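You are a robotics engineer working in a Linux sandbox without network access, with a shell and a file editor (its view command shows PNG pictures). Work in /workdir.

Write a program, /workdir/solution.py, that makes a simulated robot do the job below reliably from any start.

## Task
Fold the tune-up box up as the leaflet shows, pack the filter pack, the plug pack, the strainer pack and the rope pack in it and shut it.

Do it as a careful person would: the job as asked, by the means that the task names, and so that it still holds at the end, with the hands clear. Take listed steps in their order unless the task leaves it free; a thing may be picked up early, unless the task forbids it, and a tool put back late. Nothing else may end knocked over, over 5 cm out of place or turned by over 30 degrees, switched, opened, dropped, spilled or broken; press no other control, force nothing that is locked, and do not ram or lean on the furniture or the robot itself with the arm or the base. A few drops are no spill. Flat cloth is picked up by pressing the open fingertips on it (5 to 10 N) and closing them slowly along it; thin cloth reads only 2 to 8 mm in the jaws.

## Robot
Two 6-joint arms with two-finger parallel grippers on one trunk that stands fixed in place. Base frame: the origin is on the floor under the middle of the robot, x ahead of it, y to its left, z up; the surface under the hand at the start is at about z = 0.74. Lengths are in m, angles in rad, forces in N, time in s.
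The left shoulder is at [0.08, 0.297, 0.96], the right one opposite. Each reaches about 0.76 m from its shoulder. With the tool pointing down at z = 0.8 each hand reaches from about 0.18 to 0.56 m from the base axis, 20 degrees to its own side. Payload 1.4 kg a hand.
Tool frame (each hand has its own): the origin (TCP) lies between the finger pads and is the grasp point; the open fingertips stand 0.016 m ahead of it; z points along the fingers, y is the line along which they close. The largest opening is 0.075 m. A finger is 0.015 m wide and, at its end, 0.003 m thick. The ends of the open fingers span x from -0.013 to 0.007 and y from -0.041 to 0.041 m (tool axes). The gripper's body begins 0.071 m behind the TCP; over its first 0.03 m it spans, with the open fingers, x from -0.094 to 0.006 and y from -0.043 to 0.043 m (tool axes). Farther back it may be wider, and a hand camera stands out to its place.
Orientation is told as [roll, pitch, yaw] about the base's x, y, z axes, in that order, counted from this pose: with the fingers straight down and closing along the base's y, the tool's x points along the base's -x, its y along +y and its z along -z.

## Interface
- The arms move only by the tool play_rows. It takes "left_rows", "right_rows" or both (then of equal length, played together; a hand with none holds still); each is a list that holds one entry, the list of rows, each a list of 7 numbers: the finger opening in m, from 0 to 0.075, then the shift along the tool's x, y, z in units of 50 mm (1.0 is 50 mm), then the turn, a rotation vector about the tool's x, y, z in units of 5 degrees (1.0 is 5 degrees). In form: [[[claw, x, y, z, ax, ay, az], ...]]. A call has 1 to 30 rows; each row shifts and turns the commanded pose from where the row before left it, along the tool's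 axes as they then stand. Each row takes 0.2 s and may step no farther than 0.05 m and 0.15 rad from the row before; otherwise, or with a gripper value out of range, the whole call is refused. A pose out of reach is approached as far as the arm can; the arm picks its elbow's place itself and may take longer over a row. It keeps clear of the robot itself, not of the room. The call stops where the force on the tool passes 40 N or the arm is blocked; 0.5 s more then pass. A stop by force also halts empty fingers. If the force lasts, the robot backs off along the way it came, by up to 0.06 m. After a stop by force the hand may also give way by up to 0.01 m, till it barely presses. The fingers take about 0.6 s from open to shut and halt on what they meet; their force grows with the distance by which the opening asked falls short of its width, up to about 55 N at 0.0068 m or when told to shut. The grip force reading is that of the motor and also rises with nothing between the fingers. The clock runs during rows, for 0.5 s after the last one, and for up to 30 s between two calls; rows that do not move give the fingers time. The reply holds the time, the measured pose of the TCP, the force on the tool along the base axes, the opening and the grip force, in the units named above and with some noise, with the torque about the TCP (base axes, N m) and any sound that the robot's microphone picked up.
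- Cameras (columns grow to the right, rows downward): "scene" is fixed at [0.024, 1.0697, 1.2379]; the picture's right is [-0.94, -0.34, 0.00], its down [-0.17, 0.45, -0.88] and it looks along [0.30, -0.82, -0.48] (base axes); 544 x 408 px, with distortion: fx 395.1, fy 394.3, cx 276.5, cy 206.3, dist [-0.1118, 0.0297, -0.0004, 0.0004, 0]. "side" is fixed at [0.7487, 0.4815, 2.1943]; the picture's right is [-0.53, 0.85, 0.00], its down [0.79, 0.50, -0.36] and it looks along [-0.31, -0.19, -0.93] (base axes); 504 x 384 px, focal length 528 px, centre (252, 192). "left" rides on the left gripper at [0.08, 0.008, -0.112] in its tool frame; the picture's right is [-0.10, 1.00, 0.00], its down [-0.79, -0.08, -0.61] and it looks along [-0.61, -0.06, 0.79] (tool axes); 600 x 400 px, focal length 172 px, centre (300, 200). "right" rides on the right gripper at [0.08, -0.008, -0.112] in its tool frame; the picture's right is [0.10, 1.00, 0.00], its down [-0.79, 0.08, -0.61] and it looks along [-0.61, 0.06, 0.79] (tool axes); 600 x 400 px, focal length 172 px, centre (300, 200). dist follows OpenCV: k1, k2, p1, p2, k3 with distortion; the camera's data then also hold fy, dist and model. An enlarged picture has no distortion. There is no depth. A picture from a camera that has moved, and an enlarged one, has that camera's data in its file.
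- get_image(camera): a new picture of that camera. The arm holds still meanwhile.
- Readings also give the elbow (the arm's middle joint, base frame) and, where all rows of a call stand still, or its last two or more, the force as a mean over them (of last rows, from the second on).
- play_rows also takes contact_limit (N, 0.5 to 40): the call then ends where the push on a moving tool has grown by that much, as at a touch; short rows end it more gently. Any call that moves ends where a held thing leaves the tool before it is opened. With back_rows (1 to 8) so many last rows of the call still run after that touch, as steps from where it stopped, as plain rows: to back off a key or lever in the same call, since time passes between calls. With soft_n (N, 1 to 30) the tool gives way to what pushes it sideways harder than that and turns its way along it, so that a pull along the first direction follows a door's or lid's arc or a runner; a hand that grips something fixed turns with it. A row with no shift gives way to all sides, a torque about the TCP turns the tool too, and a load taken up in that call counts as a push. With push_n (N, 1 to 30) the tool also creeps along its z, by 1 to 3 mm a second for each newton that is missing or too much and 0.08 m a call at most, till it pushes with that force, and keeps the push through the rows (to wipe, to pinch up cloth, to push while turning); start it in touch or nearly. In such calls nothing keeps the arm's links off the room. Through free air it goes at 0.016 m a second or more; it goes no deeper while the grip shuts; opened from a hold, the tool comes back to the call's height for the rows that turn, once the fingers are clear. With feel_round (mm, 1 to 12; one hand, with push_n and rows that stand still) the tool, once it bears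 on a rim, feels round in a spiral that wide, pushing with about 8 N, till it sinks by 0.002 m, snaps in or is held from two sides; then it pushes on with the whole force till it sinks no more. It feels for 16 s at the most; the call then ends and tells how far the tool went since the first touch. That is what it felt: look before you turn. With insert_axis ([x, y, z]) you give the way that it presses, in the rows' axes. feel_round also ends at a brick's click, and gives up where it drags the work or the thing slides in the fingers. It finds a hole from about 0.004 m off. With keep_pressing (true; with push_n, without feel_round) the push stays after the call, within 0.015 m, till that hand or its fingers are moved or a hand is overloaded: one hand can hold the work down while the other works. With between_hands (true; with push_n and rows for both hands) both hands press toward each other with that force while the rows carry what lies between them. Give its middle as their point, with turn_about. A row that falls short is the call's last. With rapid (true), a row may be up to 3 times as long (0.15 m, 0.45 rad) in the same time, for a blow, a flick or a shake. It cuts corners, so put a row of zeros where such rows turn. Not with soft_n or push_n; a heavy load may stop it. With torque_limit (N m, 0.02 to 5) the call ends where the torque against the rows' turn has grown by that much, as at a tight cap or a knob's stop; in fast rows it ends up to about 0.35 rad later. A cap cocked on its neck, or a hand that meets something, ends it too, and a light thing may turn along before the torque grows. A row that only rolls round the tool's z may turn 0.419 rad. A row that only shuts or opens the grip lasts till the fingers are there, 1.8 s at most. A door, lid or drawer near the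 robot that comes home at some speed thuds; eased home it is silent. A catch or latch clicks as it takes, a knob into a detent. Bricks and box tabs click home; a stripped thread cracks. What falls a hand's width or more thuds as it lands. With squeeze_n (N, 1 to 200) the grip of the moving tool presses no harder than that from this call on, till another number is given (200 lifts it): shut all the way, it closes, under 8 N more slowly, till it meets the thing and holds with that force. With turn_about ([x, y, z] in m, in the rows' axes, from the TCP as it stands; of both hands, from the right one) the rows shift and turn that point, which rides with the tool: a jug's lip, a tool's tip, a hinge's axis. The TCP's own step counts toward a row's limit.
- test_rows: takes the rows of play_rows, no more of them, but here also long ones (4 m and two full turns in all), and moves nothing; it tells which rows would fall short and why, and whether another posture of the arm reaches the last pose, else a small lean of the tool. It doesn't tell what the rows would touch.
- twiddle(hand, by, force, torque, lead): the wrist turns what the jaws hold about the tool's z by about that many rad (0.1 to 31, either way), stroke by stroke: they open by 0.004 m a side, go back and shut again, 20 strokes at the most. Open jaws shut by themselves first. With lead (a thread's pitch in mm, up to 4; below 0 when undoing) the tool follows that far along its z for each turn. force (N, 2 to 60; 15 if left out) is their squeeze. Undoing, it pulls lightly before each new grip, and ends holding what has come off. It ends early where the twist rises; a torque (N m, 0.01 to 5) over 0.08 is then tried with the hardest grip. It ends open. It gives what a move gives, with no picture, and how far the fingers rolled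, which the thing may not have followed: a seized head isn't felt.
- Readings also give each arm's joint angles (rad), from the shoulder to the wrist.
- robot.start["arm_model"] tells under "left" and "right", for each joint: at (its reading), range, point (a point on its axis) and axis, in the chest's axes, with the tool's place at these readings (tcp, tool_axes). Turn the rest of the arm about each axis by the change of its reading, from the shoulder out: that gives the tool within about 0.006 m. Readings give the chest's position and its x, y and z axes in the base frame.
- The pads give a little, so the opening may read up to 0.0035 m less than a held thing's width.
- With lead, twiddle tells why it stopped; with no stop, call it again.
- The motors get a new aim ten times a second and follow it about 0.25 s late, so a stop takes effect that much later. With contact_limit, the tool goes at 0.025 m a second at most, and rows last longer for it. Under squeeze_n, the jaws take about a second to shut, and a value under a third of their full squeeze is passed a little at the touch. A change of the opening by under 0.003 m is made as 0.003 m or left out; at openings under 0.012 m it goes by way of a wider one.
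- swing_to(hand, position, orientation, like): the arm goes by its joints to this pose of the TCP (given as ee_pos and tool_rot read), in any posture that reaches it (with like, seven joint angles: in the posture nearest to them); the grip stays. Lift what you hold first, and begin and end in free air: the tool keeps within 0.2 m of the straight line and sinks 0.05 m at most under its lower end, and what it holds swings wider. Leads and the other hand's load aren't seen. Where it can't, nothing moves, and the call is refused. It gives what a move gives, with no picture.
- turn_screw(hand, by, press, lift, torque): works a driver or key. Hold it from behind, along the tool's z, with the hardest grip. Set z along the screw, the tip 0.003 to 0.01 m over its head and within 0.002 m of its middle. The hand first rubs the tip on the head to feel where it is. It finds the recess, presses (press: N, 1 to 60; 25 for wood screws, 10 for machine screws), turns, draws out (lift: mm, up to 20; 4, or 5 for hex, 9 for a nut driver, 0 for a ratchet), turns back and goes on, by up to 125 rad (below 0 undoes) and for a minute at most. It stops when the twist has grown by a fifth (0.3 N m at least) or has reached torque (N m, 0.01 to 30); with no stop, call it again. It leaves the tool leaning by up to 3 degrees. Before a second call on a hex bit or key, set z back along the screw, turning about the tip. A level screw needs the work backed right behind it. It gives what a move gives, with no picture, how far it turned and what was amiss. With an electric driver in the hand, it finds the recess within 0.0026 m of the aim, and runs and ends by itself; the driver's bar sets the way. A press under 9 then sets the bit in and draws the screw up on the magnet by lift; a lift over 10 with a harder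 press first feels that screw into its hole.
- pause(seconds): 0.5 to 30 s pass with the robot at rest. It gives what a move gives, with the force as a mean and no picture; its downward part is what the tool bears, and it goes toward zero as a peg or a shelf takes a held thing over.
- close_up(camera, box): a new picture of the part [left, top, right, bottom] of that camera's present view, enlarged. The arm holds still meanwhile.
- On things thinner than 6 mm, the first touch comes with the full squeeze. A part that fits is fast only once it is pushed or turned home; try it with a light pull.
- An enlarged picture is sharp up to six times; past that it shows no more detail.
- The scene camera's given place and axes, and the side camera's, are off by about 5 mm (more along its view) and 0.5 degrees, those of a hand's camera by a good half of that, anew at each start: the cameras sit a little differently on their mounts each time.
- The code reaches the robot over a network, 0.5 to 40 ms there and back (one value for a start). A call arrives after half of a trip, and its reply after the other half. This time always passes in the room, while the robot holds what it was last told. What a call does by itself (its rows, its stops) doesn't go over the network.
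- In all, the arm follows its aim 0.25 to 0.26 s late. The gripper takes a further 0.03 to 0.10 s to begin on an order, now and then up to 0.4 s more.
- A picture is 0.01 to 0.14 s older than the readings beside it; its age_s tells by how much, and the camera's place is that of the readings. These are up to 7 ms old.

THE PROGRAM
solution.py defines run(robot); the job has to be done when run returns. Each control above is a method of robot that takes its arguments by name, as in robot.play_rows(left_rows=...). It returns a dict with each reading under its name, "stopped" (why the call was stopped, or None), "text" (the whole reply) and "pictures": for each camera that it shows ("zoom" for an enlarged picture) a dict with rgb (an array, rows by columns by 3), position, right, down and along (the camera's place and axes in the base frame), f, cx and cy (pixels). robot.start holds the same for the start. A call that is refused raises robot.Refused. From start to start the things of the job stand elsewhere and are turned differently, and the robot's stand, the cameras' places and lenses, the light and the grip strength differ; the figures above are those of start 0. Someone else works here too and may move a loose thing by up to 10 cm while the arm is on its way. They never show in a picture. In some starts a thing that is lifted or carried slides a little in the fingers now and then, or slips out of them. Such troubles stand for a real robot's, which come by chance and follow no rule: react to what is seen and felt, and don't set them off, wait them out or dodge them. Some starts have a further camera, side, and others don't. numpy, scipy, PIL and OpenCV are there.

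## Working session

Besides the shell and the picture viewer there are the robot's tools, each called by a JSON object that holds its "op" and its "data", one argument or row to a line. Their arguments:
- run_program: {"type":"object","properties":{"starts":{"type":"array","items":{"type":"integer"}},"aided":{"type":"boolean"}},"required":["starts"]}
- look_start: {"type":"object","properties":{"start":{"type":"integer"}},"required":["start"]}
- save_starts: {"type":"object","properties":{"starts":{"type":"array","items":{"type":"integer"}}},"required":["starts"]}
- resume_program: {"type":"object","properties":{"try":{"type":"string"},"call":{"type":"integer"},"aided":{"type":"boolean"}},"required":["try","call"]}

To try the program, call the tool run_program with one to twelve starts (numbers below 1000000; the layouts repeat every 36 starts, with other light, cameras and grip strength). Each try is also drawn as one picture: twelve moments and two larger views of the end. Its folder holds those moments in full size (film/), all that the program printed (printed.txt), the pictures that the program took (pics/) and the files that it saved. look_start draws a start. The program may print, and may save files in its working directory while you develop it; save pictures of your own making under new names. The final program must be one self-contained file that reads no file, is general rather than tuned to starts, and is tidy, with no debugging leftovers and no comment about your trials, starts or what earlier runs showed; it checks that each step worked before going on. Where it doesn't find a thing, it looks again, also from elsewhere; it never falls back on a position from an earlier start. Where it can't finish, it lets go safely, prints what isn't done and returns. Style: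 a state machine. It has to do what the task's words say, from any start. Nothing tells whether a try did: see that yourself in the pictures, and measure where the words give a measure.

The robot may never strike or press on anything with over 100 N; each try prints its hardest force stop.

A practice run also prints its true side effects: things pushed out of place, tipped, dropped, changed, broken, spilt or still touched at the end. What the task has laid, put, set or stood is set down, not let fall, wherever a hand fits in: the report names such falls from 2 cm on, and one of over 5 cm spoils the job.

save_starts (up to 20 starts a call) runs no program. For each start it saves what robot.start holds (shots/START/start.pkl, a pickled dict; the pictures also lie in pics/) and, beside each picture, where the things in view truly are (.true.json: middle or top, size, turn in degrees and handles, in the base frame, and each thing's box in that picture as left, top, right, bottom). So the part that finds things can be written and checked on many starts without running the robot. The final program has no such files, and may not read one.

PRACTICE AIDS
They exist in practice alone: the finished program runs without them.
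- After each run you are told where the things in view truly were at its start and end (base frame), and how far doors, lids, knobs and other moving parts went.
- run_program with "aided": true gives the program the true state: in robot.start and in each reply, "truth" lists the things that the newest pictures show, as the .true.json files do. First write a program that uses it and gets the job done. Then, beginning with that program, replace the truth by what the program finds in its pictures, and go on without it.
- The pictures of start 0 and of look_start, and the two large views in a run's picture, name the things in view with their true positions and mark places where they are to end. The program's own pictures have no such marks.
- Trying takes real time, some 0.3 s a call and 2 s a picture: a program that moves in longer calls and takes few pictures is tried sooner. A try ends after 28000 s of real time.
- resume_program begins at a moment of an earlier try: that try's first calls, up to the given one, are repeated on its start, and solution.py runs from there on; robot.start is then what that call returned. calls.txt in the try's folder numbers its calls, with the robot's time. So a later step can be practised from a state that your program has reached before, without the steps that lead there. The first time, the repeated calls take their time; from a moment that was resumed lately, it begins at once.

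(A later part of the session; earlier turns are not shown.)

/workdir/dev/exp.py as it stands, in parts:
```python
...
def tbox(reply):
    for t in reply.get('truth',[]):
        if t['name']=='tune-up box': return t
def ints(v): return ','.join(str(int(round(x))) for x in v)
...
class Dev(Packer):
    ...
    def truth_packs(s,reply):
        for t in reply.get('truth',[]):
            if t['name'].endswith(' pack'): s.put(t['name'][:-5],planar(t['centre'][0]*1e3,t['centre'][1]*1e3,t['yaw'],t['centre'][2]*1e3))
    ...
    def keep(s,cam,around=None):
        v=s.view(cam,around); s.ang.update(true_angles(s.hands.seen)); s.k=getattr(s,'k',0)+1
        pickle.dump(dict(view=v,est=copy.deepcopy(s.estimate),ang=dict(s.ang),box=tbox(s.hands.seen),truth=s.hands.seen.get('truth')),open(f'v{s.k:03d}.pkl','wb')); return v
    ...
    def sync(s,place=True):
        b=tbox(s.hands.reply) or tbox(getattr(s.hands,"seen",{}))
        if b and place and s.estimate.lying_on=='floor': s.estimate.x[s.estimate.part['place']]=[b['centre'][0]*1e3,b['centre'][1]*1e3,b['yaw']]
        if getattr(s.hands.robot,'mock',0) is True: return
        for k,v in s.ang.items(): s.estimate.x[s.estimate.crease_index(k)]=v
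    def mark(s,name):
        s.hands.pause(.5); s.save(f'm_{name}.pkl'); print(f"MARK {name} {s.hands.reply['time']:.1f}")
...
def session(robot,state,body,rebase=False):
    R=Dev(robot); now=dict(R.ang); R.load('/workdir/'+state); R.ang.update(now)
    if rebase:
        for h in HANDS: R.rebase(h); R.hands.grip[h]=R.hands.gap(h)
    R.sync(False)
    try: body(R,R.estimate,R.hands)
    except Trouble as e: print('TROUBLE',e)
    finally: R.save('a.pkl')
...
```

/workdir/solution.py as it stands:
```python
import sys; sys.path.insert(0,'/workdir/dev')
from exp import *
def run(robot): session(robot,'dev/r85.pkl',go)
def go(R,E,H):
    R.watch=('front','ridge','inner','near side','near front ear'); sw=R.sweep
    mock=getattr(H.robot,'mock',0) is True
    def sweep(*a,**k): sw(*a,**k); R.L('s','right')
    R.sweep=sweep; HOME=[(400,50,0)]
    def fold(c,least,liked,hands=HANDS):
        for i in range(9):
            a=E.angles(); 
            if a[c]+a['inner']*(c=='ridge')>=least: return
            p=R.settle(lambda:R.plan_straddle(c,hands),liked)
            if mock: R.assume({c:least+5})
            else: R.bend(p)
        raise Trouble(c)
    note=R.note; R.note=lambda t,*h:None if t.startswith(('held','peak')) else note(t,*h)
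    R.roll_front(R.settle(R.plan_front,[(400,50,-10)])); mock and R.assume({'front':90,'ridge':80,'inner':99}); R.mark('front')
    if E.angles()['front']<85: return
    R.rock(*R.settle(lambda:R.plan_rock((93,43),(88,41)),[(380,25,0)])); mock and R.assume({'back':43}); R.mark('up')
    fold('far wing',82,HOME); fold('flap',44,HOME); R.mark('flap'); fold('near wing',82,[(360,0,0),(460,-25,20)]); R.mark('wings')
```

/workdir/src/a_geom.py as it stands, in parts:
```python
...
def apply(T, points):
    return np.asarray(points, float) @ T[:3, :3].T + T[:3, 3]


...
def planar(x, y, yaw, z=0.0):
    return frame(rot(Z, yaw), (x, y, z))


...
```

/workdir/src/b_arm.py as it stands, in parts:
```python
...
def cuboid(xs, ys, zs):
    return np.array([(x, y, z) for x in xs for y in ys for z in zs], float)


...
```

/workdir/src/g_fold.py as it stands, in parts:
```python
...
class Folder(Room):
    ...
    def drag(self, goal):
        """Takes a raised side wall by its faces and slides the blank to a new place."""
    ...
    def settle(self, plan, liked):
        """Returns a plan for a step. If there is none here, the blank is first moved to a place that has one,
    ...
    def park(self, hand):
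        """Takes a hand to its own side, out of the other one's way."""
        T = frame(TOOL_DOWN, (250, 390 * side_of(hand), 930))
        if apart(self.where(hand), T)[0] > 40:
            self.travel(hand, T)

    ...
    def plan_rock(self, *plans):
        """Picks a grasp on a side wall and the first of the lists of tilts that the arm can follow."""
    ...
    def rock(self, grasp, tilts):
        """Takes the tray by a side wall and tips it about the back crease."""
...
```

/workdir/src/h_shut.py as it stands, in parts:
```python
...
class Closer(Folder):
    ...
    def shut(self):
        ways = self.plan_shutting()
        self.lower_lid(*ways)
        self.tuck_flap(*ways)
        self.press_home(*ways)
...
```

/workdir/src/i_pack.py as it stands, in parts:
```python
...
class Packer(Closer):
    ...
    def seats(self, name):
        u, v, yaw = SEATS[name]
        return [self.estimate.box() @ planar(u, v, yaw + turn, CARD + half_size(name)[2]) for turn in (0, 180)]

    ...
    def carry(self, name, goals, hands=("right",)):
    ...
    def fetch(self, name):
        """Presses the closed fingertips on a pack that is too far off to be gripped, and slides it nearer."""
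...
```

{"op": "resume_program", "data": {
  "try": "085_start21",
  "call": 399,
  "aided": true
}}

```text
start 21: the program ran to its end; ended at 1060 s after 268 calls; force stops 0; side effects: none; picture: runs/090_start21/film.png
truly, at the start (base frame, m): tune-up box middle [0.462, 0.039, 0.741], turned -1.0 degrees; filter pack middle [0.372, -0.276, 0.753], turned 173.0 degrees; tune-up box inside top [0.462, 0.041, 0.743], turned -1.0 degrees; plug pack middle [0.489, -0.223, 0.752], turned 16.0 degrees; strainer pack middle [0.621, -0.353, 0.754], turned 8.0 degrees; rope pack middle [0.631, -0.236, 0.752], turned -141.0 degrees; tune-up box left side middle [0.339, 0.042, 0.741], turned to 0.0 degrees (shut 90.0, open 0.0); tune-up box left front ear middle [0.337, -0.071, 0.741], turned to -0.0 degrees (shut 90.0, open 0.0); tune-up box left back ear middle [0.341, 0.154, 0.741], turned to 0.0 degrees (shut 90.0, open 0.0); tune-up box front wall middle [0.46, -0.074, 0.741], turned to -0.0 degrees (shut 90.0, open 0.0); tune-up box back wall middle [0.464, 0.153, 0.741], turned to -0.0 degrees (shut 90.0, open 0.0); tune-up box wall top middle [0.459, -0.104, 0.741], turned to -0.0 degrees (shut 90.0, open 0.0); tune-up box left lid wing middle [0.354, 0.266, 0.741], turned to 0.0 degrees (shut 90.0, open 0.0); tune-up box inner wall middle [0.459, -0.133, 0.741], turned to -0.0 degrees (shut 90.0, open 0.0); tune-up box lid middle [0.466, 0.261, 0.741], turned to 0.0 degrees (shut 90.0, open 0.0); tune-up box right side middle [0.585, 0.037, 0.741], turned to 0.0 degrees (shut 90.0, open 0.0)
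truly, at the end (base frame, m): tune-up box middle [0.458, -0.013, 0.789], turned 18.0 degrees; filter pack middle [0.372, -0.276, 0.753], turned 173.0 degrees; tune-up box inside top [0.457, -0.011, 0.79], turned 18.0 degrees; plug pack middle [0.489, -0.223, 0.752], turned 16.0 degrees; strainer pack middle [0.621, -0.353, 0.754], turned 8.0 degrees; rope pack middle [0.631, -0.236, 0.752], turned -141.0 degrees; tune-up box left lid wing middle [0.308, 0.16, 0.762], turned to 94.0 degrees (shut 90.0, open 0.0); tune-up box lid middle [0.395, 0.185, 0.742], turned to -0.4 degrees (shut 90.0, open 0.0); tune-up box lid flap middle [0.368, 0.271, 0.761], turned to 64.5 degrees (shut 90.0, open 0.0); tune-up box left back ear middle [0.368, 0.048, 0.764], turned to 86.5 degrees (shut 90.0, open 0.0); tune-up box back wall middle [0.428, 0.082, 0.742], turned to 33.8 degrees (shut 90.0, open 0.0); tune-up box right lid wing middle [0.482, 0.216, 0.762], turned to 89.7 degrees (shut 90.0, open 0.0); tune-up box left side middle [0.362, -0.028, 0.812], turned to 90.5 degrees (shut 90.0, open 0.0); tune-up box right back ear middle [0.496, 0.091, 0.764], turned to 83.9 degrees (shut 90.0, open 0.0); tune-up box right side middle [0.546, 0.031, 0.812], turned to 88.7 degrees (shut 90.0, open 0.0); tune-up box left front ear middle [0.411, -0.085, 0.857], turned to 89.6 degrees (shut 90.0, open 0.0)
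truly, parts that move: tune-up box left side turns from 90 (shut) to 0 (open) degrees: 0 at the start, 0 to 90.8 on the way, 90.5 at the end; tune-up box left front ear turns from 90 (shut) to 0 (open) degrees: -0 at the start, -0 to 103.3 on the way, 89.6 at the end; tune-up box left back ear turns from 90 (shut) to 0 (open) degrees: 0 at the start, 0 to 90 on the way, 86.5 at the end; tune-up box front wall turns from 90 (shut) to 0 (open) degrees: -0 at the start, -0.1 to 92.3 on the way, 89.5 at the end; tune-up box back wall turns from 90 (shut) to 0 (open) degrees: -0 at the start, -0.5 to 90.5 on the way, 33.8 at the end; tune-up box wall top turns from 90 (shut) to 0 (open) degrees: -0 at the start, -0 to 80.6 on the way, 80.5 at the end; tune-up box left lid wing turns from 90 (shut) to 0 (open) degrees: 0 at the start, 0 to 157.7 on the way, 94 at the end; tune-up box inner wall turns from 90 (shut) to 0 (open) degrees: -0 at the start, -0 to 122 on the way, 98.6 at the end
FE:87.4  box=396,57,-8 | r -41,-89,72 F=-2,-2,3 g=51.4/1N
680s s F:92.0 R:39.2 I:20.9 nS:77.8 nFE:101.3  box=396,57,-8 | r -42,-74,63 F=-1,-3,6 g=51.8/1N
681s s F:92.3 R:39.1 I:45.0 nS:80.2 nFE:103.3  box=396,57,-8 | r -44,-73,53 F=-1,-3,10 g=51.8/1N
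683s s F:91.9 R:31.4 I:64.7 nS:81.3 nFE:101.5  box=396,57,-8 | r -48,-76,48 F=3,-4,25 g=44.1/0N
684s s F:91.5 R:23.3 I:79.8 nS:81.9 nFE:98.9  box=396,57,-8 | r -51,-76,42 F=1,-3,30 g=32.5/2N
685s s F:88.9 R:33.0 I:105.6 nS:84.4 nFE:89.4  box=396,57,-8 | r -47,-78,32 F=-1,0,22 g=26.6/14N
686s shut R=35 I=110 box=396,57,-8 | r -47,-79,31 F=-1,-1,19 g=23.4/21N
   !! stopped in row 9 (right hand): the held thing left the tool; the commanded pose is now the []
691s down 0 R=49 I=121 nS=88 fS=88 box=396,57,-9 | r -58,-86,24 F=1,-4,9 g=13.6/5N
692s down 4  box=396,57,-9 | r -58,-86,23 F=2,-3,12 g=13.6/5N
693s down 8  box=396,57,-9 | r -58,-86,22 F=0,-3,17 g=13.6/5N
694s work R=50 box=396,57,-9 | r -60,-88,19 F=5,2,20 g=13.6/5N
695s work F=90 R=57 box=397,57,-9 | r -61,-90,19 F=4,2,20 g=8.8/26N
696s work R=60 I=112 box=396,57,-9 | r -61,-88,18 F=2,1,21 g=13.3/2N
697s work R=69 I=104 box=396,57,-9 | r -61,-89,14 F=3,3,25 g=13.6/3N
698s work I=109 box=396,57,-9 | r -60,-90,14 F=5,4,26 g=9.8/28N
699s work R=81 I=99 box=396,57,-9 | r -61,-91,13 F=3,1,24 g=13.3/0N heard=click, click
707s after  box=396,57,-9
MARK front 708.5
727s dragged  box=385,28,0 | l -103,-48,31 F=-1,2,0 g=2.4/26N
729s after  box=385,28,0
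743s tilt 93 B=90 L=2 nS=91 nBE=90 box=385,119,1 z830 tilt92 | l -98,119,87 F=-2,-1,3 g=2.1/52N
759s tilt 43 B=42 nBE=87 box=379,55,1 z801 tilt42 | l -101,43,81 F=-2,1,-1 g=2.1/52N
760s opened B=39 box=379,52,1 z796 tilt39 | l -100,43,82 F=1,0,0 g=30.1/0N
761s after  box=379,52,1 z796 tilt39
MARK up 762.2
794s after L=-0 fW=17 box=379,51,1 z795 tilt38
814s after B=37 fW=31 box=370,46,3 z793 tilt37
834s after fW=48 box=349,46,2 z792 tilt36
860s after fW=90 box=349,46,2 z792 tilt36
895s after T=15 box=349,44,2 z792 tilt35
915s after B=35 T=18 box=349,37,2 z791 tilt35
934s after T=21 box=350,23,3 z790 tilt34
954s after T=34 box=351,6,3 z789 tilt34
974s after T=65 box=351,6,3 z789 tilt33
MARK flap 975.6
988s dragged  box=452,-11,20 z790 tilt34 | l -6,10,49 F=-2,1,0 g=2.4/26N
991s after  box=452,-11,20 z790 tilt34
  look l 0.72 d= [-0.6 -0.1 -0.4] err [  6.9 -13.1   0.6]
1012s after nW=32 box=458,-13,18 z789 tilt33
1034s after nW=61 box=458,-13,18 z789 tilt33
1059s after nW=94 box=458,-13,18 z789 tilt33
MARK wings 1060.3
```

```bash
cd /workdir; tail -3 runs/090_start21/calls.txt | cut -c1-150; grep -n -i pause runs/090_start21/calls.txt | tail -12 | cut -c1-120; cp runs/090_start21/m_wings.pkl dev/w90.pkl; cp runs/090_start21/m_up.pkl dev/u90.pkl; cp runs/090_start21/m_front.pkl dev/f90.pkl; cat dev/util.py; grep -l "R.carry" runs/*/solution.py | tail -3; cat runs/073_start21/solution.py
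```

```text
665 1059.1 s get_image
666 1059.1 s close_up
667 1060.3 s pause
515:515 828.9 s pause
529:529 855.2 s pause
551:551 891.4 s pause
565:565 910.5 s pause
579:579 930.0 s pause
593:593 949.4 s pause
607:607 969.5 s pause
613:613 975.6 s pause
632:632 1007.5 s pause
647:647 1029.0 s pause
662:662 1055.2 s pause
667:667 1060.3 s pause
import sys,pickle,json,glob; sys.path.insert(0,'/workdir/src')
from d_see import *
def draw(view,B,angles={},pose=None,im=None,col=(0,255,0),k=1):
    if im is None: im=cv2.resize(view.rgb[:,:,::-1],None,fx=k,fy=k,interpolation=cv2.INTER_CUBIC)
    F=panel_frames(angles)
    for n,(pa,pt,ax,o) in PANELS.items():
        P=apply(B@F[n],np.c_[o,np.full(len(o),CARD)])
        for a,b in zip(P,np.roll(P,-1,0)):
            S=np.linspace(a,b,8); c=apply(inv(view.pose if pose is None else pose),S); S=S[c[:,2]>20]
            if len(S)>1: cv2.polylines(im,[np.round(((view.project(S,pose)+.5)*k-.5)*16).astype(np.int32)],False,col,1,cv2.LINE_AA,4)
    return im
def sheet(ims,path,cols=3,size=None):
    size=size or ims[0].shape[1::-1]
    ims=[cv2.resize(i,size,interpolation=cv2.INTER_AREA if i.shape[1]>size[0] else cv2.INTER_CUBIC) for i in ims]
    while len(ims)%cols: ims.append(ims[0]*0)
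    cv2.imwrite(path,np.vstack([np.hstack(ims[i:i+cols]) for i in range(0,len(ims),cols)]))
def true_box(th):
    b=th['tune-up box']; return planar(b['centre'][0]*1e3,b['centre'][1]*1e3,b['yaw'],TABLE_Z)
runs/069_start21/solution.py
runs/073_start21/solution.py
import sys; sys.path.insert(0,'/workdir/dev')
from exp import *
def run(robot): session(robot,'dev/a65.pkl',go,True)
def show(R,name):
    for t in R.hands.reply.get('truth',[]):
        if t['name']==name+' pack':
            b=tbox(R.hands.reply); print('   ',name,ints(np.array(t['centre'])*1e3),b and ints(apply(inv(planar(b['centre'][0]*1e3,b['centre'][1]*1e3,b['yaw'])),np.array(t['centre'])*1e3)),t['yaw'],t['tilt'])
    R.truth_packs(R.hands.reply)
def go(R,E,H):
    R.watch=('back','lid','flap','near wing','far wing')
    R.sync()
    for n,p in dict(filter=(372,-276,173,753),plug=(489,-223,16,752.5),strainer=(621,-353,8,754),rope=(631,-236,-141,752)).items(): R.put(n,planar(*p))
    R.drag('left','near side',planar(395,25,0,TABLE_Z)); R.sync()
    look=R.look; R.look=lambda h:R.keep(h); note=R.note; R.note=lambda *a:None
    for n in ('filter','rope','strainer','plug'):
        if n=='rope': R.fetch(n); show(R,n)
        R.carry(n,R.seats(n)); show(R,n)
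    R.park('right'); R.keep('scene',apply(E.box(),cuboid((-150,150),(-150,200),(0,60)))); R.save('packed.pkl'); R.look=look; R.note=note
    R.shut()
```

View /workdir/runs/090_start21/film.png

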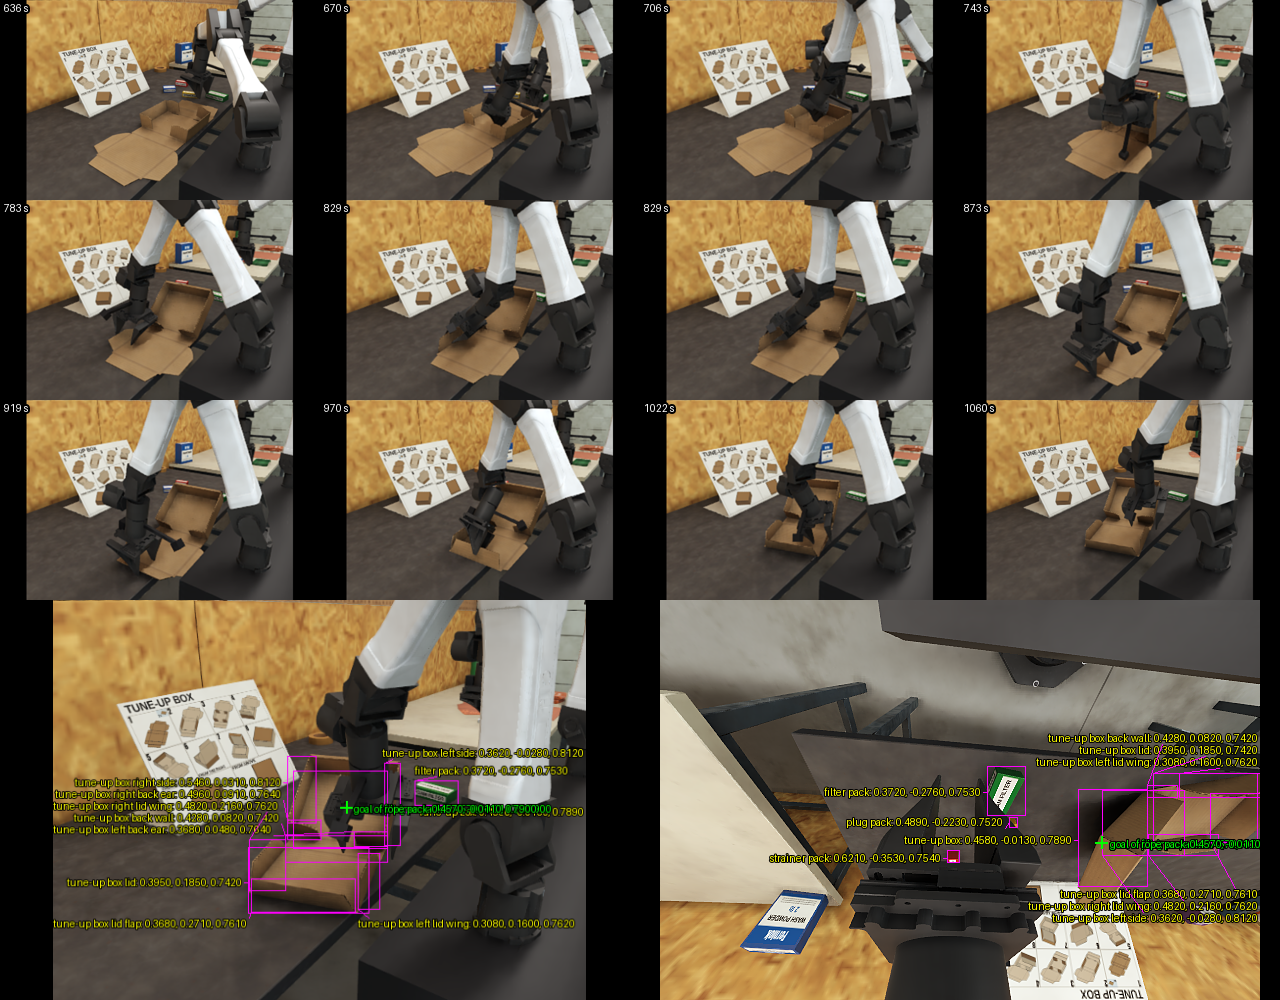

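```bash
cd /workdir; cat > solution.py <<'E'
import sys; sys.path.insert(0,'/workdir/dev')
from exp import *
def run(robot): session(robot,'dev/w90.pkl',go)
def show(R,name):
    for t in R.hands.reply.get('truth',[]):
        if t['name']==name+' pack':
            b=tbox(R.hands.reply); print('   ',name,ints(np.array(t['centre'])*1e3),b and ints(apply(inv(planar(b['centre'][0]*1e3,b['centre'][1]*1e3,b['yaw'])),np.array(t['centre'])*1e3)),t['yaw'],t['tilt'])
    R.truth_packs(R.hands.reply)
def go(R,E,H):
    R.watch=('back','lid','flap','near wing','far wing')
    mock=getattr(H.robot,'mock',0) is True
    R.rock(*R.settle(lambda:R.plan_rock((0,)),[(400,0,0)])); R.sync()
    R.drag(planar(390,-25,0,TABLE_Z)); R.sync(); R.mark('down')
    look=R.look; R.look=lambda h:R.keep(h); note=R.note; R.note=lambda *a:None
    for n in ('filter','rope','strainer','plug'):
        for i in range(3):
            try: R.carry(n,R.seats(n)); show(R,n); break
            except NoRoom: R.fetch(n); show(R,n)
    R.park('right'); R.keep('scene',apply(E.box(),cuboid((-150,150),(-150,200),(0,60)))); R.look=look; R.note=note; R.mark('packed')
    R.shut()
E
python3 dev/mock.py | tail -32 | cut -c1-160
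```

```text
4s tilt 0  | l -99,-2,25 F=0,0,0 g=3.0/0N
5s opened  | l -99,-2,25 F=0,0,0 g=30.0/0N
6s after 
10s dragged  | l -147,91,29 F=0,0,0 g=3.0/0N
12s after 
MARK down 12.0
MARK packed 58.0
60s holding  | r 0,-82,56 F=0,0,0 g=3.0/0N
63s swept   | l 0,57,73 F=0,0,0 g=3.0/0N
64s down   | l -2,55,72 F=0,0,0 g=3.0/0N
66s ready   | r 0,-81,127 F=0,0,0 g=3.0/0N
67s tuck 62 72   | l -2,55,71 F=0,0,0 g=3.0/0N | r 0,-78,113 F=0,0,0 g=3.0/0N
68s tuck 64 86   | l -2,55,70 F=0,0,0 g=3.0/0N | r 0,-76,103 F=0,0,0 g=3.0/0N
69s tuck 66 99   | l -2,55,69 F=0,0,0 g=3.0/0N | r 0,-72,95 F=0,0,0 g=3.0/0N
70s tuck 68 110   | l -2,55,68 F=0,0,0 g=3.0/0N | r 0,-69,88 F=0,0,0 g=3.0/0N
71s tuck 73 110   | l -3,55,65 F=0,0,0 g=3.0/0N | r 0,-71,74 F=0,0,0 g=3.0/0N
72s tuck 78 106   | l -3,55,62 F=0,0,0 g=3.0/0N | r 0,-75,60 F=0,0,0 g=3.0/0N
73s away   | l -3,55,62 F=0,0,0 g=3.0/0N
75s press 78   | l -3,55,62 F=0,0,0 g=3.0/0N | r 0,-45,86 F=0,0,0 g=3.0/0N
76s press 82   | l -3,55,60 F=0,0,0 g=3.0/0N | r 0,-47,77 F=0,0,0 g=3.0/0N
77s press 86   | l -3,56,58 F=0,0,0 g=3.0/0N | r 0,-48,67 F=0,0,0 g=3.0/0N
78s press 90   | l -4,56,55 F=0,0,0 g=3.0/0N | r 0,-48,58 F=0,0,0 g=3.0/0N
79s home   | r -4,-66,41 F=0,0,0 g=3.0/0N
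81s right off   | r -4,-66,104 F=0,0,0 g=3.0/0N
83s off   | l -4,56,118 F=0,0,0 g=3.0/0N
{'back': 33.8, 'lid': -0.4, 'flap': 64.5, 'near wing': 94.0, 'far wing': 89.7}
calls 85
```

{"op": "resume_program", "data": {
  "try": "090_start21",
  "call": 667,
  "aided": true
}}

```text
start 21: the program ran to its end; ended at 1096 s after 26 calls; force stops 0; side effects: none; picture: runs/091_start21/film.png
truly, at the start (base frame, m): tune-up box middle [0.462, 0.039, 0.741], turned -1.0 degrees; filter pack middle [0.372, -0.276, 0.753], turned 173.0 degrees; tune-up box inside top [0.462, 0.041, 0.743], turned -1.0 degrees; plug pack middle [0.489, -0.223, 0.752], turned 16.0 degrees; strainer pack middle [0.621, -0.353, 0.754], turned 8.0 degrees; rope pack middle [0.631, -0.236, 0.752], turned -141.0 degrees; tune-up box left side middle [0.339, 0.042, 0.741], turned to 0.0 degrees (shut 90.0, open 0.0); tune-up box left front ear middle [0.337, -0.071, 0.741], turned to -0.0 degrees (shut 90.0, open 0.0); tune-up box left back ear middle [0.341, 0.154, 0.741], turned to 0.0 degrees (shut 90.0, open 0.0); tune-up box front wall middle [0.46, -0.074, 0.741], turned to -0.0 degrees (shut 90.0, open 0.0); tune-up box back wall middle [0.464, 0.153, 0.741], turned to -0.0 degrees (shut 90.0, open 0.0); tune-up box wall top middle [0.459, -0.104, 0.741], turned to -0.0 degrees (shut 90.0, open 0.0); tune-up box left lid wing middle [0.354, 0.266, 0.741], turned to 0.0 degrees (shut 90.0, open 0.0); tune-up box inner wall middle [0.459, -0.133, 0.741], turned to -0.0 degrees (shut 90.0, open 0.0); tune-up box lid middle [0.466, 0.261, 0.741], turned to 0.0 degrees (shut 90.0, open 0.0); tune-up box right side middle [0.585, 0.037, 0.741], turned to 0.0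 degrees (shut 90.0, open 0.0)
truly, at the end (base frame, m): tune-up box middle [0.391, -0.025, 0.741], turned 0.0 degrees; filter pack middle [0.372, -0.266, 0.753], turned 172.0 degrees; tune-up box inside top [0.391, -0.023, 0.743], turned 0.0 degrees; plug pack middle [0.489, -0.223, 0.752], turned 16.0 degrees; strainer pack middle [0.621, -0.353, 0.754], turned 8.0 degrees; rope pack middle [0.631, -0.236, 0.752], turned -141.0 degrees; tune-up box front wall middle [0.391, -0.111, 0.768], turned to 89.5 degrees (shut 90.0, open 0.0); tune-up box wall top middle [0.391, -0.108, 0.795], turned to 80.5 degrees (shut 90.0, open 0.0); tune-up box inner wall middle [0.391, -0.104, 0.77], turned to 98.6 degrees (shut 90.0, open 0.0); tune-up box left front ear middle [0.324, -0.108, 0.768], turned to 89.6 degrees (shut 90.0, open 0.0); tune-up box right front ear middle [0.459, -0.108, 0.769], turned to 89.6 degrees (shut 90.0, open 0.0); tune-up box lid flap middle [0.393, 0.24, 0.882], turned to 64.5 degrees (shut 90.0, open 0.0); tune-up box left lid wing middle [0.302, 0.167, 0.835], turned to 94.0 degrees (shut 90.0, open 0.0); tune-up box left side middle [0.295, -0.024, 0.768], turned to 90.3 degrees (shut 90.0, open 0.0); tune-up box right side middle [0.488, -0.025, 0.768], turned to 88.7 degrees (shut 90.0, open 0.0); tune-up box lid middle [0.392, 0.174, 0.816], turned to -0.7 degrees (shut 90.0, open 0.0)
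truly, parts that move: tune-up box left side turns from 90 (shut) to 0 (open) degrees: 0 at the start, 0 to 90.8 on the way, 90.3 at the end; tune-up box left front ear turns from 90 (shut) to 0 (open) degrees: -0 at the start, -0 to 103.3 on the way, 89.6 at the end; tune-up box left back ear turns from 90 (shut) to 0 (open) degrees: 0 at the start, 0 to 90 on the way, 86.2 at the end; tune-up box front wall turns from 90 (shut) to 0 (open) degrees: -0 at the start, -0.1 to 92.3 on the way, 89.5 at the end; tune-up box back wall turns from 90 (shut) to 0 (open) degrees: -0 at the start, -0.5 to 90.5 on the way, 33.9 at the end; tune-up box wall top turns from 90 (shut) to 0 (open) degrees: -0 at the start, -0 to 80.6 on the way, 80.5 at the end; tune-up box left lid wing turns from 90 (shut) to 0 (open) degrees: 0 at the start, 0 to 157.7 on the way, 94 at the end; tune-up box inner wall turns from 90 (shut) to 0 (open) degrees: -0 at the start, -0 to 122 on the way, 98.6 at the end
  look l 0.58 d= [-1.5 -1.7  0.2] err [  4.4 -12.6  -0.3]
1070s tilt 0 F=90 R=80 I=99 B=34 nS=90 nFE=90 nBE=86 fS=89 fFE=90 fBE=84 box=462,-26,18 | l -98,-3,29 F=-2,4,4 g=2.1/41N
1072s opened  box=462,-26,18 | l -98,-3,29 F=-2,2,0 g=30.1/0N
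1073s after nW=94 box=462,-26,18
1082s dragged  box=391,-25,0 | l -147,90,29 F=-1,3,1 g=2.4/28N
1084s after  box=391,-25,0
MARK down 1085.8
   !! stopped in row 2 (right hand): the force on the tool changed by as much as was asked; the  []
TROUBLE the fingers met something beside the filter pack
```

```bash
cd /workdir; grep -n "1085.8" runs/091_start21/calls.txt; cp runs/091_start21/m_down.pkl dev/d91.pkl; cat > solution.py <<'E'
import sys; sys.path.insert(0,'/workdir/dev')
from exp import *
def run(robot): session(robot,'dev/d91.pkl',go)
def go(R,E,H):
    R.watch=('back','lid','flap','near wing','far wing')
    R.shut()
E
python3 dev/mock.py | tail -2 | cut -c1-160
```

```text
688:688 1085.8 s pause
{'back': 33.9, 'lid': -0.7, 'flap': 64.5, 'near wing': 94.0, 'far wing': 89.7}
calls 28
```

{"op": "resume_program", "data": {
  "try": "091_start21",
  "call": 688,
  "aided": true
}}

```text
start 21: the program ran to its end; ended at 1166 s after 36 calls; force stops 0; side effects: none; picture: runs/092_start21/film.png
truly, at the start (base frame, m): tune-up box middle [0.462, 0.039, 0.741], turned -1.0 degrees; filter pack middle [0.372, -0.276, 0.753], turned 173.0 degrees; tune-up box inside top [0.462, 0.041, 0.743], turned -1.0 degrees; plug pack middle [0.489, -0.223, 0.752], turned 16.0 degrees; strainer pack middle [0.621, -0.353, 0.754], turned 8.0 degrees; rope pack middle [0.631, -0.236, 0.752], turned -141.0 degrees; tune-up box left side middle [0.339, 0.042, 0.741], turned to 0.0 degrees (shut 90.0, open 0.0); tune-up box left front ear middle [0.337, -0.071, 0.741], turned to -0.0 degrees (shut 90.0, open 0.0); tune-up box left back ear middle [0.341, 0.154, 0.741], turned to 0.0 degrees (shut 90.0, open 0.0); tune-up box front wall middle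 [0.46, -0.074, 0.741], turned to -0.0 degrees (shut 90.0, open 0.0); tune-up box back wall middle [0.464, 0.153, 0.741], turned to -0.0 degrees (shut 90.0, open 0.0); tune-up box wall top middle [0.459, -0.104, 0.741], turned to -0.0 degrees (shut 90.0, open 0.0); tune-up box left lid wing middle [0.354, 0.266, 0.741], turned to 0.0 degrees (shut 90.0, open 0.0); tune-up box inner wall middle [0.459, -0.133, 0.741], turned to -0.0 degrees (shut 90.0, open 0.0); tune-up box lid middle [0.466, 0.261, 0.741], turned to 0.0 degrees (shut 90.0, open 0.0); tune-up box right side middle [0.585, 0.037, 0.741], turned to 0.0 degrees (shut 90.0, open 0.0)
truly, at the end (base frame, m): tune-up box middle [0.389, -0.025, 0.741], turned 0.0 degrees; filter pack middle [0.372, -0.276, 0.753], turned 173.0 degrees; tune-up box inside top [0.389, -0.023, 0.743], turned 0.0 degrees; plug pack middle [0.489, -0.223, 0.752], turned 16.0 degrees; strainer pack middle [0.621, -0.353, 0.754], turned 8.0 degrees; rope pack middle [0.631, -0.236, 0.752], turned -141.0 degrees; tune-up box wall top middle [0.39, -0.109, 0.795], turned to 80.5 degrees (shut 90.0, open 0.0); tune-up box front wall middle [0.39, -0.112, 0.768], turned to 89.5 degrees (shut 90.0, open 0.0); tune-up box inner wall middle [0.39, -0.105, 0.77], turned to 98.6 degrees (shut 90.0, open 0.0); tune-up box left lid wing middle [0.298, 0.054, 0.86], turned to 93.5 degrees (shut 90.0, open 0.0); tune-up box lid middle [0.389, 0.075, 0.862], turned to 53.0 degrees (shut 90.0, open 0.0); tune-up box left back ear middle [0.322, 0.059, 0.768], turned to 87.5 degrees (shut 90.0, open 0.0); tune-up box left side middle [0.293, -0.025, 0.768], turned to 90.3 degrees (shut 90.0, open 0.0); tune-up box lid flap middle [0.389, 0.038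, 0.955], turned to 35.6 degrees (shut 90.0, open 0.0); tune-up box back wall middle [0.389, 0.078, 0.762], turned to 51.0 degrees (shut 90.0, open 0.0); tune-up box right lid wing middle [0.481, 0.055, 0.86], turned to 89.6 degrees (shut 90.0, open 0.0)
truly, parts that move: tune-up box left side turns from 90 (shut) to 0 (open) degrees: 0 at the start, 0 to 90.5 on the way, 90.3 at the end; tune-up box left front ear turns from 90 (shut) to 0 (open) degrees: -0 at the start, -0 to -0 on the way, -0 at the end; tune-up box left back ear turns from 90 (shut) to 0 (open) degrees: 0 at the start, 0 to 90.1 on the way, 87.5 at the end; tune-up box front wall turns from 90 (shut) to 0 (open) degrees: -0 at the start, -0 to 90.5 on the way, 89.5 at the end; tune-up box back wall turns from 90 (shut) to 0 (open) degrees: -0 at the start, -0 to 90.5 on the way, 51 at the end; tune-up box wall top turns from 90 (shut) to 0 (open) degrees: -0 at the start, -0 to 80.5 on the way, 80.5 at the end; tune-up box left lid wing turns from 90 (shut) to 0 (open) degrees: 0 at the start, 0 to 94 on the way, 93.5 at the end; tune-up box inner wall turns from 90 (shut) to 0 (open) degrees: -0 at the start, -0 to 98.6 on the way, 98.6 at the end
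  look r 0.79 d= [2.4 2.5 1.1] err [-1.5 -1.6 -0.1]
1099s holding F=90 R=80 I=99 B=34 T=64 nS=90 nBE=86 nW=94 fS=89 fBE=84 box=391,-24,0 | r -1,-81,56 F=1,-1,11 g=0.0/37N
  look l 0.60 d= [-1.  -2.5  1.3] err [ 0.8 -1.   0.4]
1112s swept B:90.4 L:62.0 T:64.5 nW:93.9 fW:89.7  box=391,-24,0 | l 3,50,79 F=0,-1,8 g=0.0/36N
1112s down B:90.4 L:62.0 T:64.4 nW:93.9 fW:89.7  box=391,-24,0 | l 2,48,79 F=-3,1,9 g=0.0/36N
1117s ready B:90.4 L:64.9 T:63.7 nW:93.9 fW:89.7  box=391,-24,0 | r 0,-80,127 F=0,-1,1 g=0.0/37N
1118s tuck 62 72 B:90.3 L:67.3 T:63.7 nW:93.9 fW:89.7  box=391,-24,0 | l 3,49,75 F=0,0,5 g=0.0/36N | r 0,-78,113 F=-1,0,0 g=0.0/37N
1119s tuck 64 86 B:90.1 L:69.9 T:63.7 nW:93.9 fW:89.7  box=391,-24,0 | l 3,49,74 F=-1,1,2 g=0.0/36N | r 0,-76,103 F=1,-1,0 g=0.0/37N
1120s tuck 66 99 B:87.2 L:76.3 T:63.7 nW:93.9 fW:89.7  box=391,-23,0 | l 2,51,71 F=-2,-1,3 g=0.0/36N | r 0,-74,94 F=0,-1,1 g=0.0/37N
1122s tuck 68 110 B:86.4 L:79.8 T:63.7 nW:93.8 fW:89.7  box=390,-20,0 | l 1,53,70 F=1,0,3 g=0.0/36N | r 0,-71,86 F=1,-2,2 g=0.0/38N
1123s tuck 73 110 B:86.9 L:84.1 T:62.7 nW:93.6 fW:89.6  box=390,-18,0 | l 0,53,67 F=-2,2,2 g=0.0/37N | r 0,-73,73 F=-1,-1,2 g=0.0/37N
1124s tuck 78 106 B:87.2 L:87.7 T:44.4 nW:93.5 fW:89.6  box=390,-16,0 | l 0,53,64 F=1,0,3 g=0.0/36N | r -1,-73,63 F=-1,-3,4 g=0.0/37N
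1126s away B:87.4 L:87.5 T:45.0 nW:93.5 fW:89.6  box=390,-16,0 | l 0,53,64 F=-1,0,4 g=0.0/37N
1130s press 78 B:87.6 L:87.3 T:45.5 nW:93.5 fW:89.6  box=390,-16,0 | l 0,53,64 F=-1,1,4 g=0.0/36N | r 0,-43,87 F=0,1,1 g=0.0/37N
1131s press 82 B:89.0 L:86.2 T:45.5 nW:93.5 fW:89.6  box=390,-16,0 | l 0,52,64 F=-1,1,6 g=0.0/36N | r -1,-45,78 F=0,-1,1 g=0.0/36N
1132s press 86 B:90.5 L:85.1 T:45.5 nW:93.5 fW:89.6  box=390,-16,0 | l 0,51,63 F=-2,2,8 g=0.0/36N | r 0,-46,68 F=-1,0,1 g=0.0/37N
1133s press 90 B:90.4 L:87.0 T:27.3 nW:93.5 fW:89.6  box=390,-16,0 | l 0,51,61 F=0,1,10 g=0.0/36N | r -2,-44,62 F=-1,-1,6 g=0.0/38N
1134s home B:89.9 L:88.4 T:10.8 nW:93.5 fW:89.6  box=390,-16,0 | r -2,-45,58 F=2,-2,10 g=0.0/37N
1136s right off B:90.5 L:87.5 T:17.5 nW:93.5 fW:89.6  box=390,-16,0 | r -2,-43,120 F=3,1,-1 g=0.0/37N
1138s off B:85.1 L:70.8 T:34.1 nW:93.5 fW:89.6  box=389,-23,0 | l 0,50,121 F=-2,2,-2 g=0.0/36N
{'back': 51.0, 'lid': 53.0, 'flap': 35.6, 'near wing': 93.5, 'far wing': 89.6}
```

```bash
cd /workdir; for r in 066 067 068 073 074 075 076; do f=runs/${r}_start21/printed.txt; echo == $r; grep -E "tuck|press|home|off|back'|away|click" $f | tail -9 | cut -c1-170; done
```

```text
== 066
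2138s tuck 70 106 B:90.4 L:70.6 T:89.1 nW:92.6 fW:91.5  box=398,73,0 | l 0,-40,103 F=-1,2,0 g=0.0/39N | r 0,-74,92 F=0,-1,1 g=0.0/40N
2139s tuck 74 106 B:90.5 L:73.3 T:89.0 nW:92.6 fW:91.5  box=399,75,0 | l 1,-42,96 F=0,2,6 g=0.0/39N | r 0,-77,80 F=0,-1,2 g=0.0/40N
2141s tuck 78 104 B:90.5 L:73.3 T:88.8 nW:92.6 fW:91.5  box=399,75,0 | l 0,-42,94 F=-2,7,19 g=0.0/39N | r 0,-79,69 F=1,-2,1 g=0.0/40N
2142s away B:90.5 L:73.4 T:87.9 nW:92.6 fW:91.5  box=399,74,0 | l 0,-43,94 F=-1,8,18 g=0.0/39N
2143s press 82 B:90.5 L:81.2 T:65.7 nW:92.6 fW:91.5  box=400,69,0 | l 2,-51,79 F=-1,1,3 g=0.0/40N
2144s press 86 B:90.5 L:84.5 T:49.9 nW:92.6 fW:91.5  box=400,69,0 | l 1,-51,72 F=0,1,5 g=0.0/39N
2145s press 90 B:90.5 L:87.3 T:20.7 nW:92.6 fW:91.5  box=400,69,0 | l 1,-52,64 F=0,2,9 g=0.0/40N
2146s press 93 B:90.5 L:87.9 T:10.2 nW:92.6 fW:91.5  box=400,69,0 | l 1,-52,62 F=-1,4,18 g=0.0/39N
2148s press 96 B:90.4 L:89.6 T:-51.2 nW:92.6 fW:91.5  box=400,69,0 | l 0,-52,57 F=0,7,21 g=0.0/40N
== 067
TROUBLE the fingers found nothing to press on
== 068
== 073
2256s tuck 73 116 L:74.3 T:109.3 nW:92.6 fW:91.5  box=396,27,0 | l -1,-41,99 F=0,1,2 g=0.0/36N | r 0,-70,75 F=1,-1,1 g=0.0/40N
2257s tuck 78 112 L:79.0 T:108.7 nW:92.6 fW:91.5  box=396,27,0 | l -1,-45,88 F=-1,1,1 g=0.0/36N | r 1,-73,61 F=-1,-1,1 g=0.0/40N
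2259s away B:89.9 L:79.0 T:96.3 nW:92.6 fW:91.5  box=396,27,0 | l -1,-45,88 F=-1,1,1 g=0.0/37N
2260s press 82 B:90.4 L:82.5 T:95.6 nW:92.6 fW:91.5  box=396,27,0 | l -1,-47,79 F=1,1,1 g=0.0/36N
2261s press 86 B:90.5 L:86.4 T:93.3 nW:92.6 fW:91.5  box=396,27,0 | l -1,-49,71 F=1,1,2 g=0.0/36N
2262s press 90 B:90.5 L:90.5 T:89.9 nW:92.6 fW:91.5  box=396,27,0 | l -1,-49,62 F=-1,1,2 g=0.0/36N
2263s press 93 B:90.5 L:91.9 T:89.8 nW:92.6 fW:91.5  box=396,26,0 | l 0,-50,58 F=-1,3,5 g=0.0/36N
2264s press 96 B:90.5 L:91.9 T:89.7 nW:92.6 fW:91.5  box=397,21,0 | l 1,-55,57 F=0,3,9 g=0.0/36N
2266s off B:85.3 L:72.0 T:90.2 nW:92.6 fW:91.5  box=397,21,0 | l 0,-56,120 F=1,-1,-2 g=0.0/36N
== 074
2264s press 6 L:91.9 T:89.8 nW:92.6 fW:91.5 R:80.2  box=396,24,0 | l -3,-46,56 F=-1,2,10 g=0.0/36N
2264s press 10 L:91.9 T:89.8 nW:92.6 fW:91.5 R:80.2  box=396,24,0 | l -4,-45,55 F=-2,1,13 g=0.0/37N
2265s press 14 L:91.9 T:89.8 nW:92.6 fW:91.5 R:80.2  box=396,24,0 | l -5,-45,54 F=0,1,17 g=0.0/36N
2266s press 18 L:91.9 T:89.7 nW:92.6 fW:91.5 R:80.2  box=396,24,0 | l -6,-44,53 F=2,2,19 g=0.0/36N
2267s press 22 L:91.9 T:89.7 nW:92.6 fW:91.5 R:80.2  box=396,24,0 | l -8,-43,51 F=2,2,23 g=0.0/36N
2268s press 26 L:91.9 T:89.7 nW:92.6 fW:91.5 R:80.2  box=396,24,0 | l -10,-42,48 F=0,0,25 g=0.0/36N
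2269s press 30 L:91.9 T:89.6 nW:92.6 fW:91.5 R:80.2  box=396,24,0 | l -11,-41,45 F=-1,2,28 g=0.0/37N
2282s off L:76.3 T:90.4 nW:92.6 fW:91.5 R:80.2  box=395,22,-1 | l -11,-41,103 F=2,0,0 g=0.0/37N
== 075
2269s tuck 68 116 L:74.0 T:98.3 nW:92.6 fW:91.2  box=404,8,-2 | l 1,-38,109 F=0,1,1 g=0.0/36N | r 1,-69,88 F=0,-1,1 g=0.0/36N
2270s tuck 73 116 L:78.3 T:103.3 nW:92.6 fW:91.0  box=404,8,-2 | l 1,-42,98 F=1,1,1 g=0.0/36N | r 1,-70,75 F=0,1,1 g=0.0/36N
2272s tuck 78 112 L:83.0 T:102.7 nW:92.6 fW:91.0  box=404,8,-2 | l 1,-45,87 F=-1,1,2 g=0.0/36N | r 1,-74,60 F=-2,-1,1 g=0.0/37N
2274s press 82 L:85.4 T:92.5 nW:92.6 fW:91.0  box=404,8,-2 | l 1,-48,78 F=0,1,2 g=0.0/36N
2275s press 86 L:89.0 T:90.5 nW:92.6 fW:91.0  box=404,8,-2 | l 1,-49,70 F=0,1,2 g=0.0/36N
2276s press 90 L:91.3 T:89.9 nW:92.6 fW:91.0  box=404,8,-2 | l 1,-50,61 F=0,1,2 g=0.0/37N
2278s press 93 L:91.8 T:90.3 nW:92.6 fW:91.0  box=404,8,-2 | l 1,-51,58 F=-2,2,5 g=0.0/36N
2279s home L:91.9 T:90.2 nW:92.6 fW:91.0  box=404,8,-2 | l 0,-50,55 F=0,1,12 g=0.0/36N
2281s off L:61.0 T:90.2 nW:92.6 fW:91.0  box=404,8,-2 | l 2,-51,157 F=0,0,-1 g=0.0/36N
== 076
```

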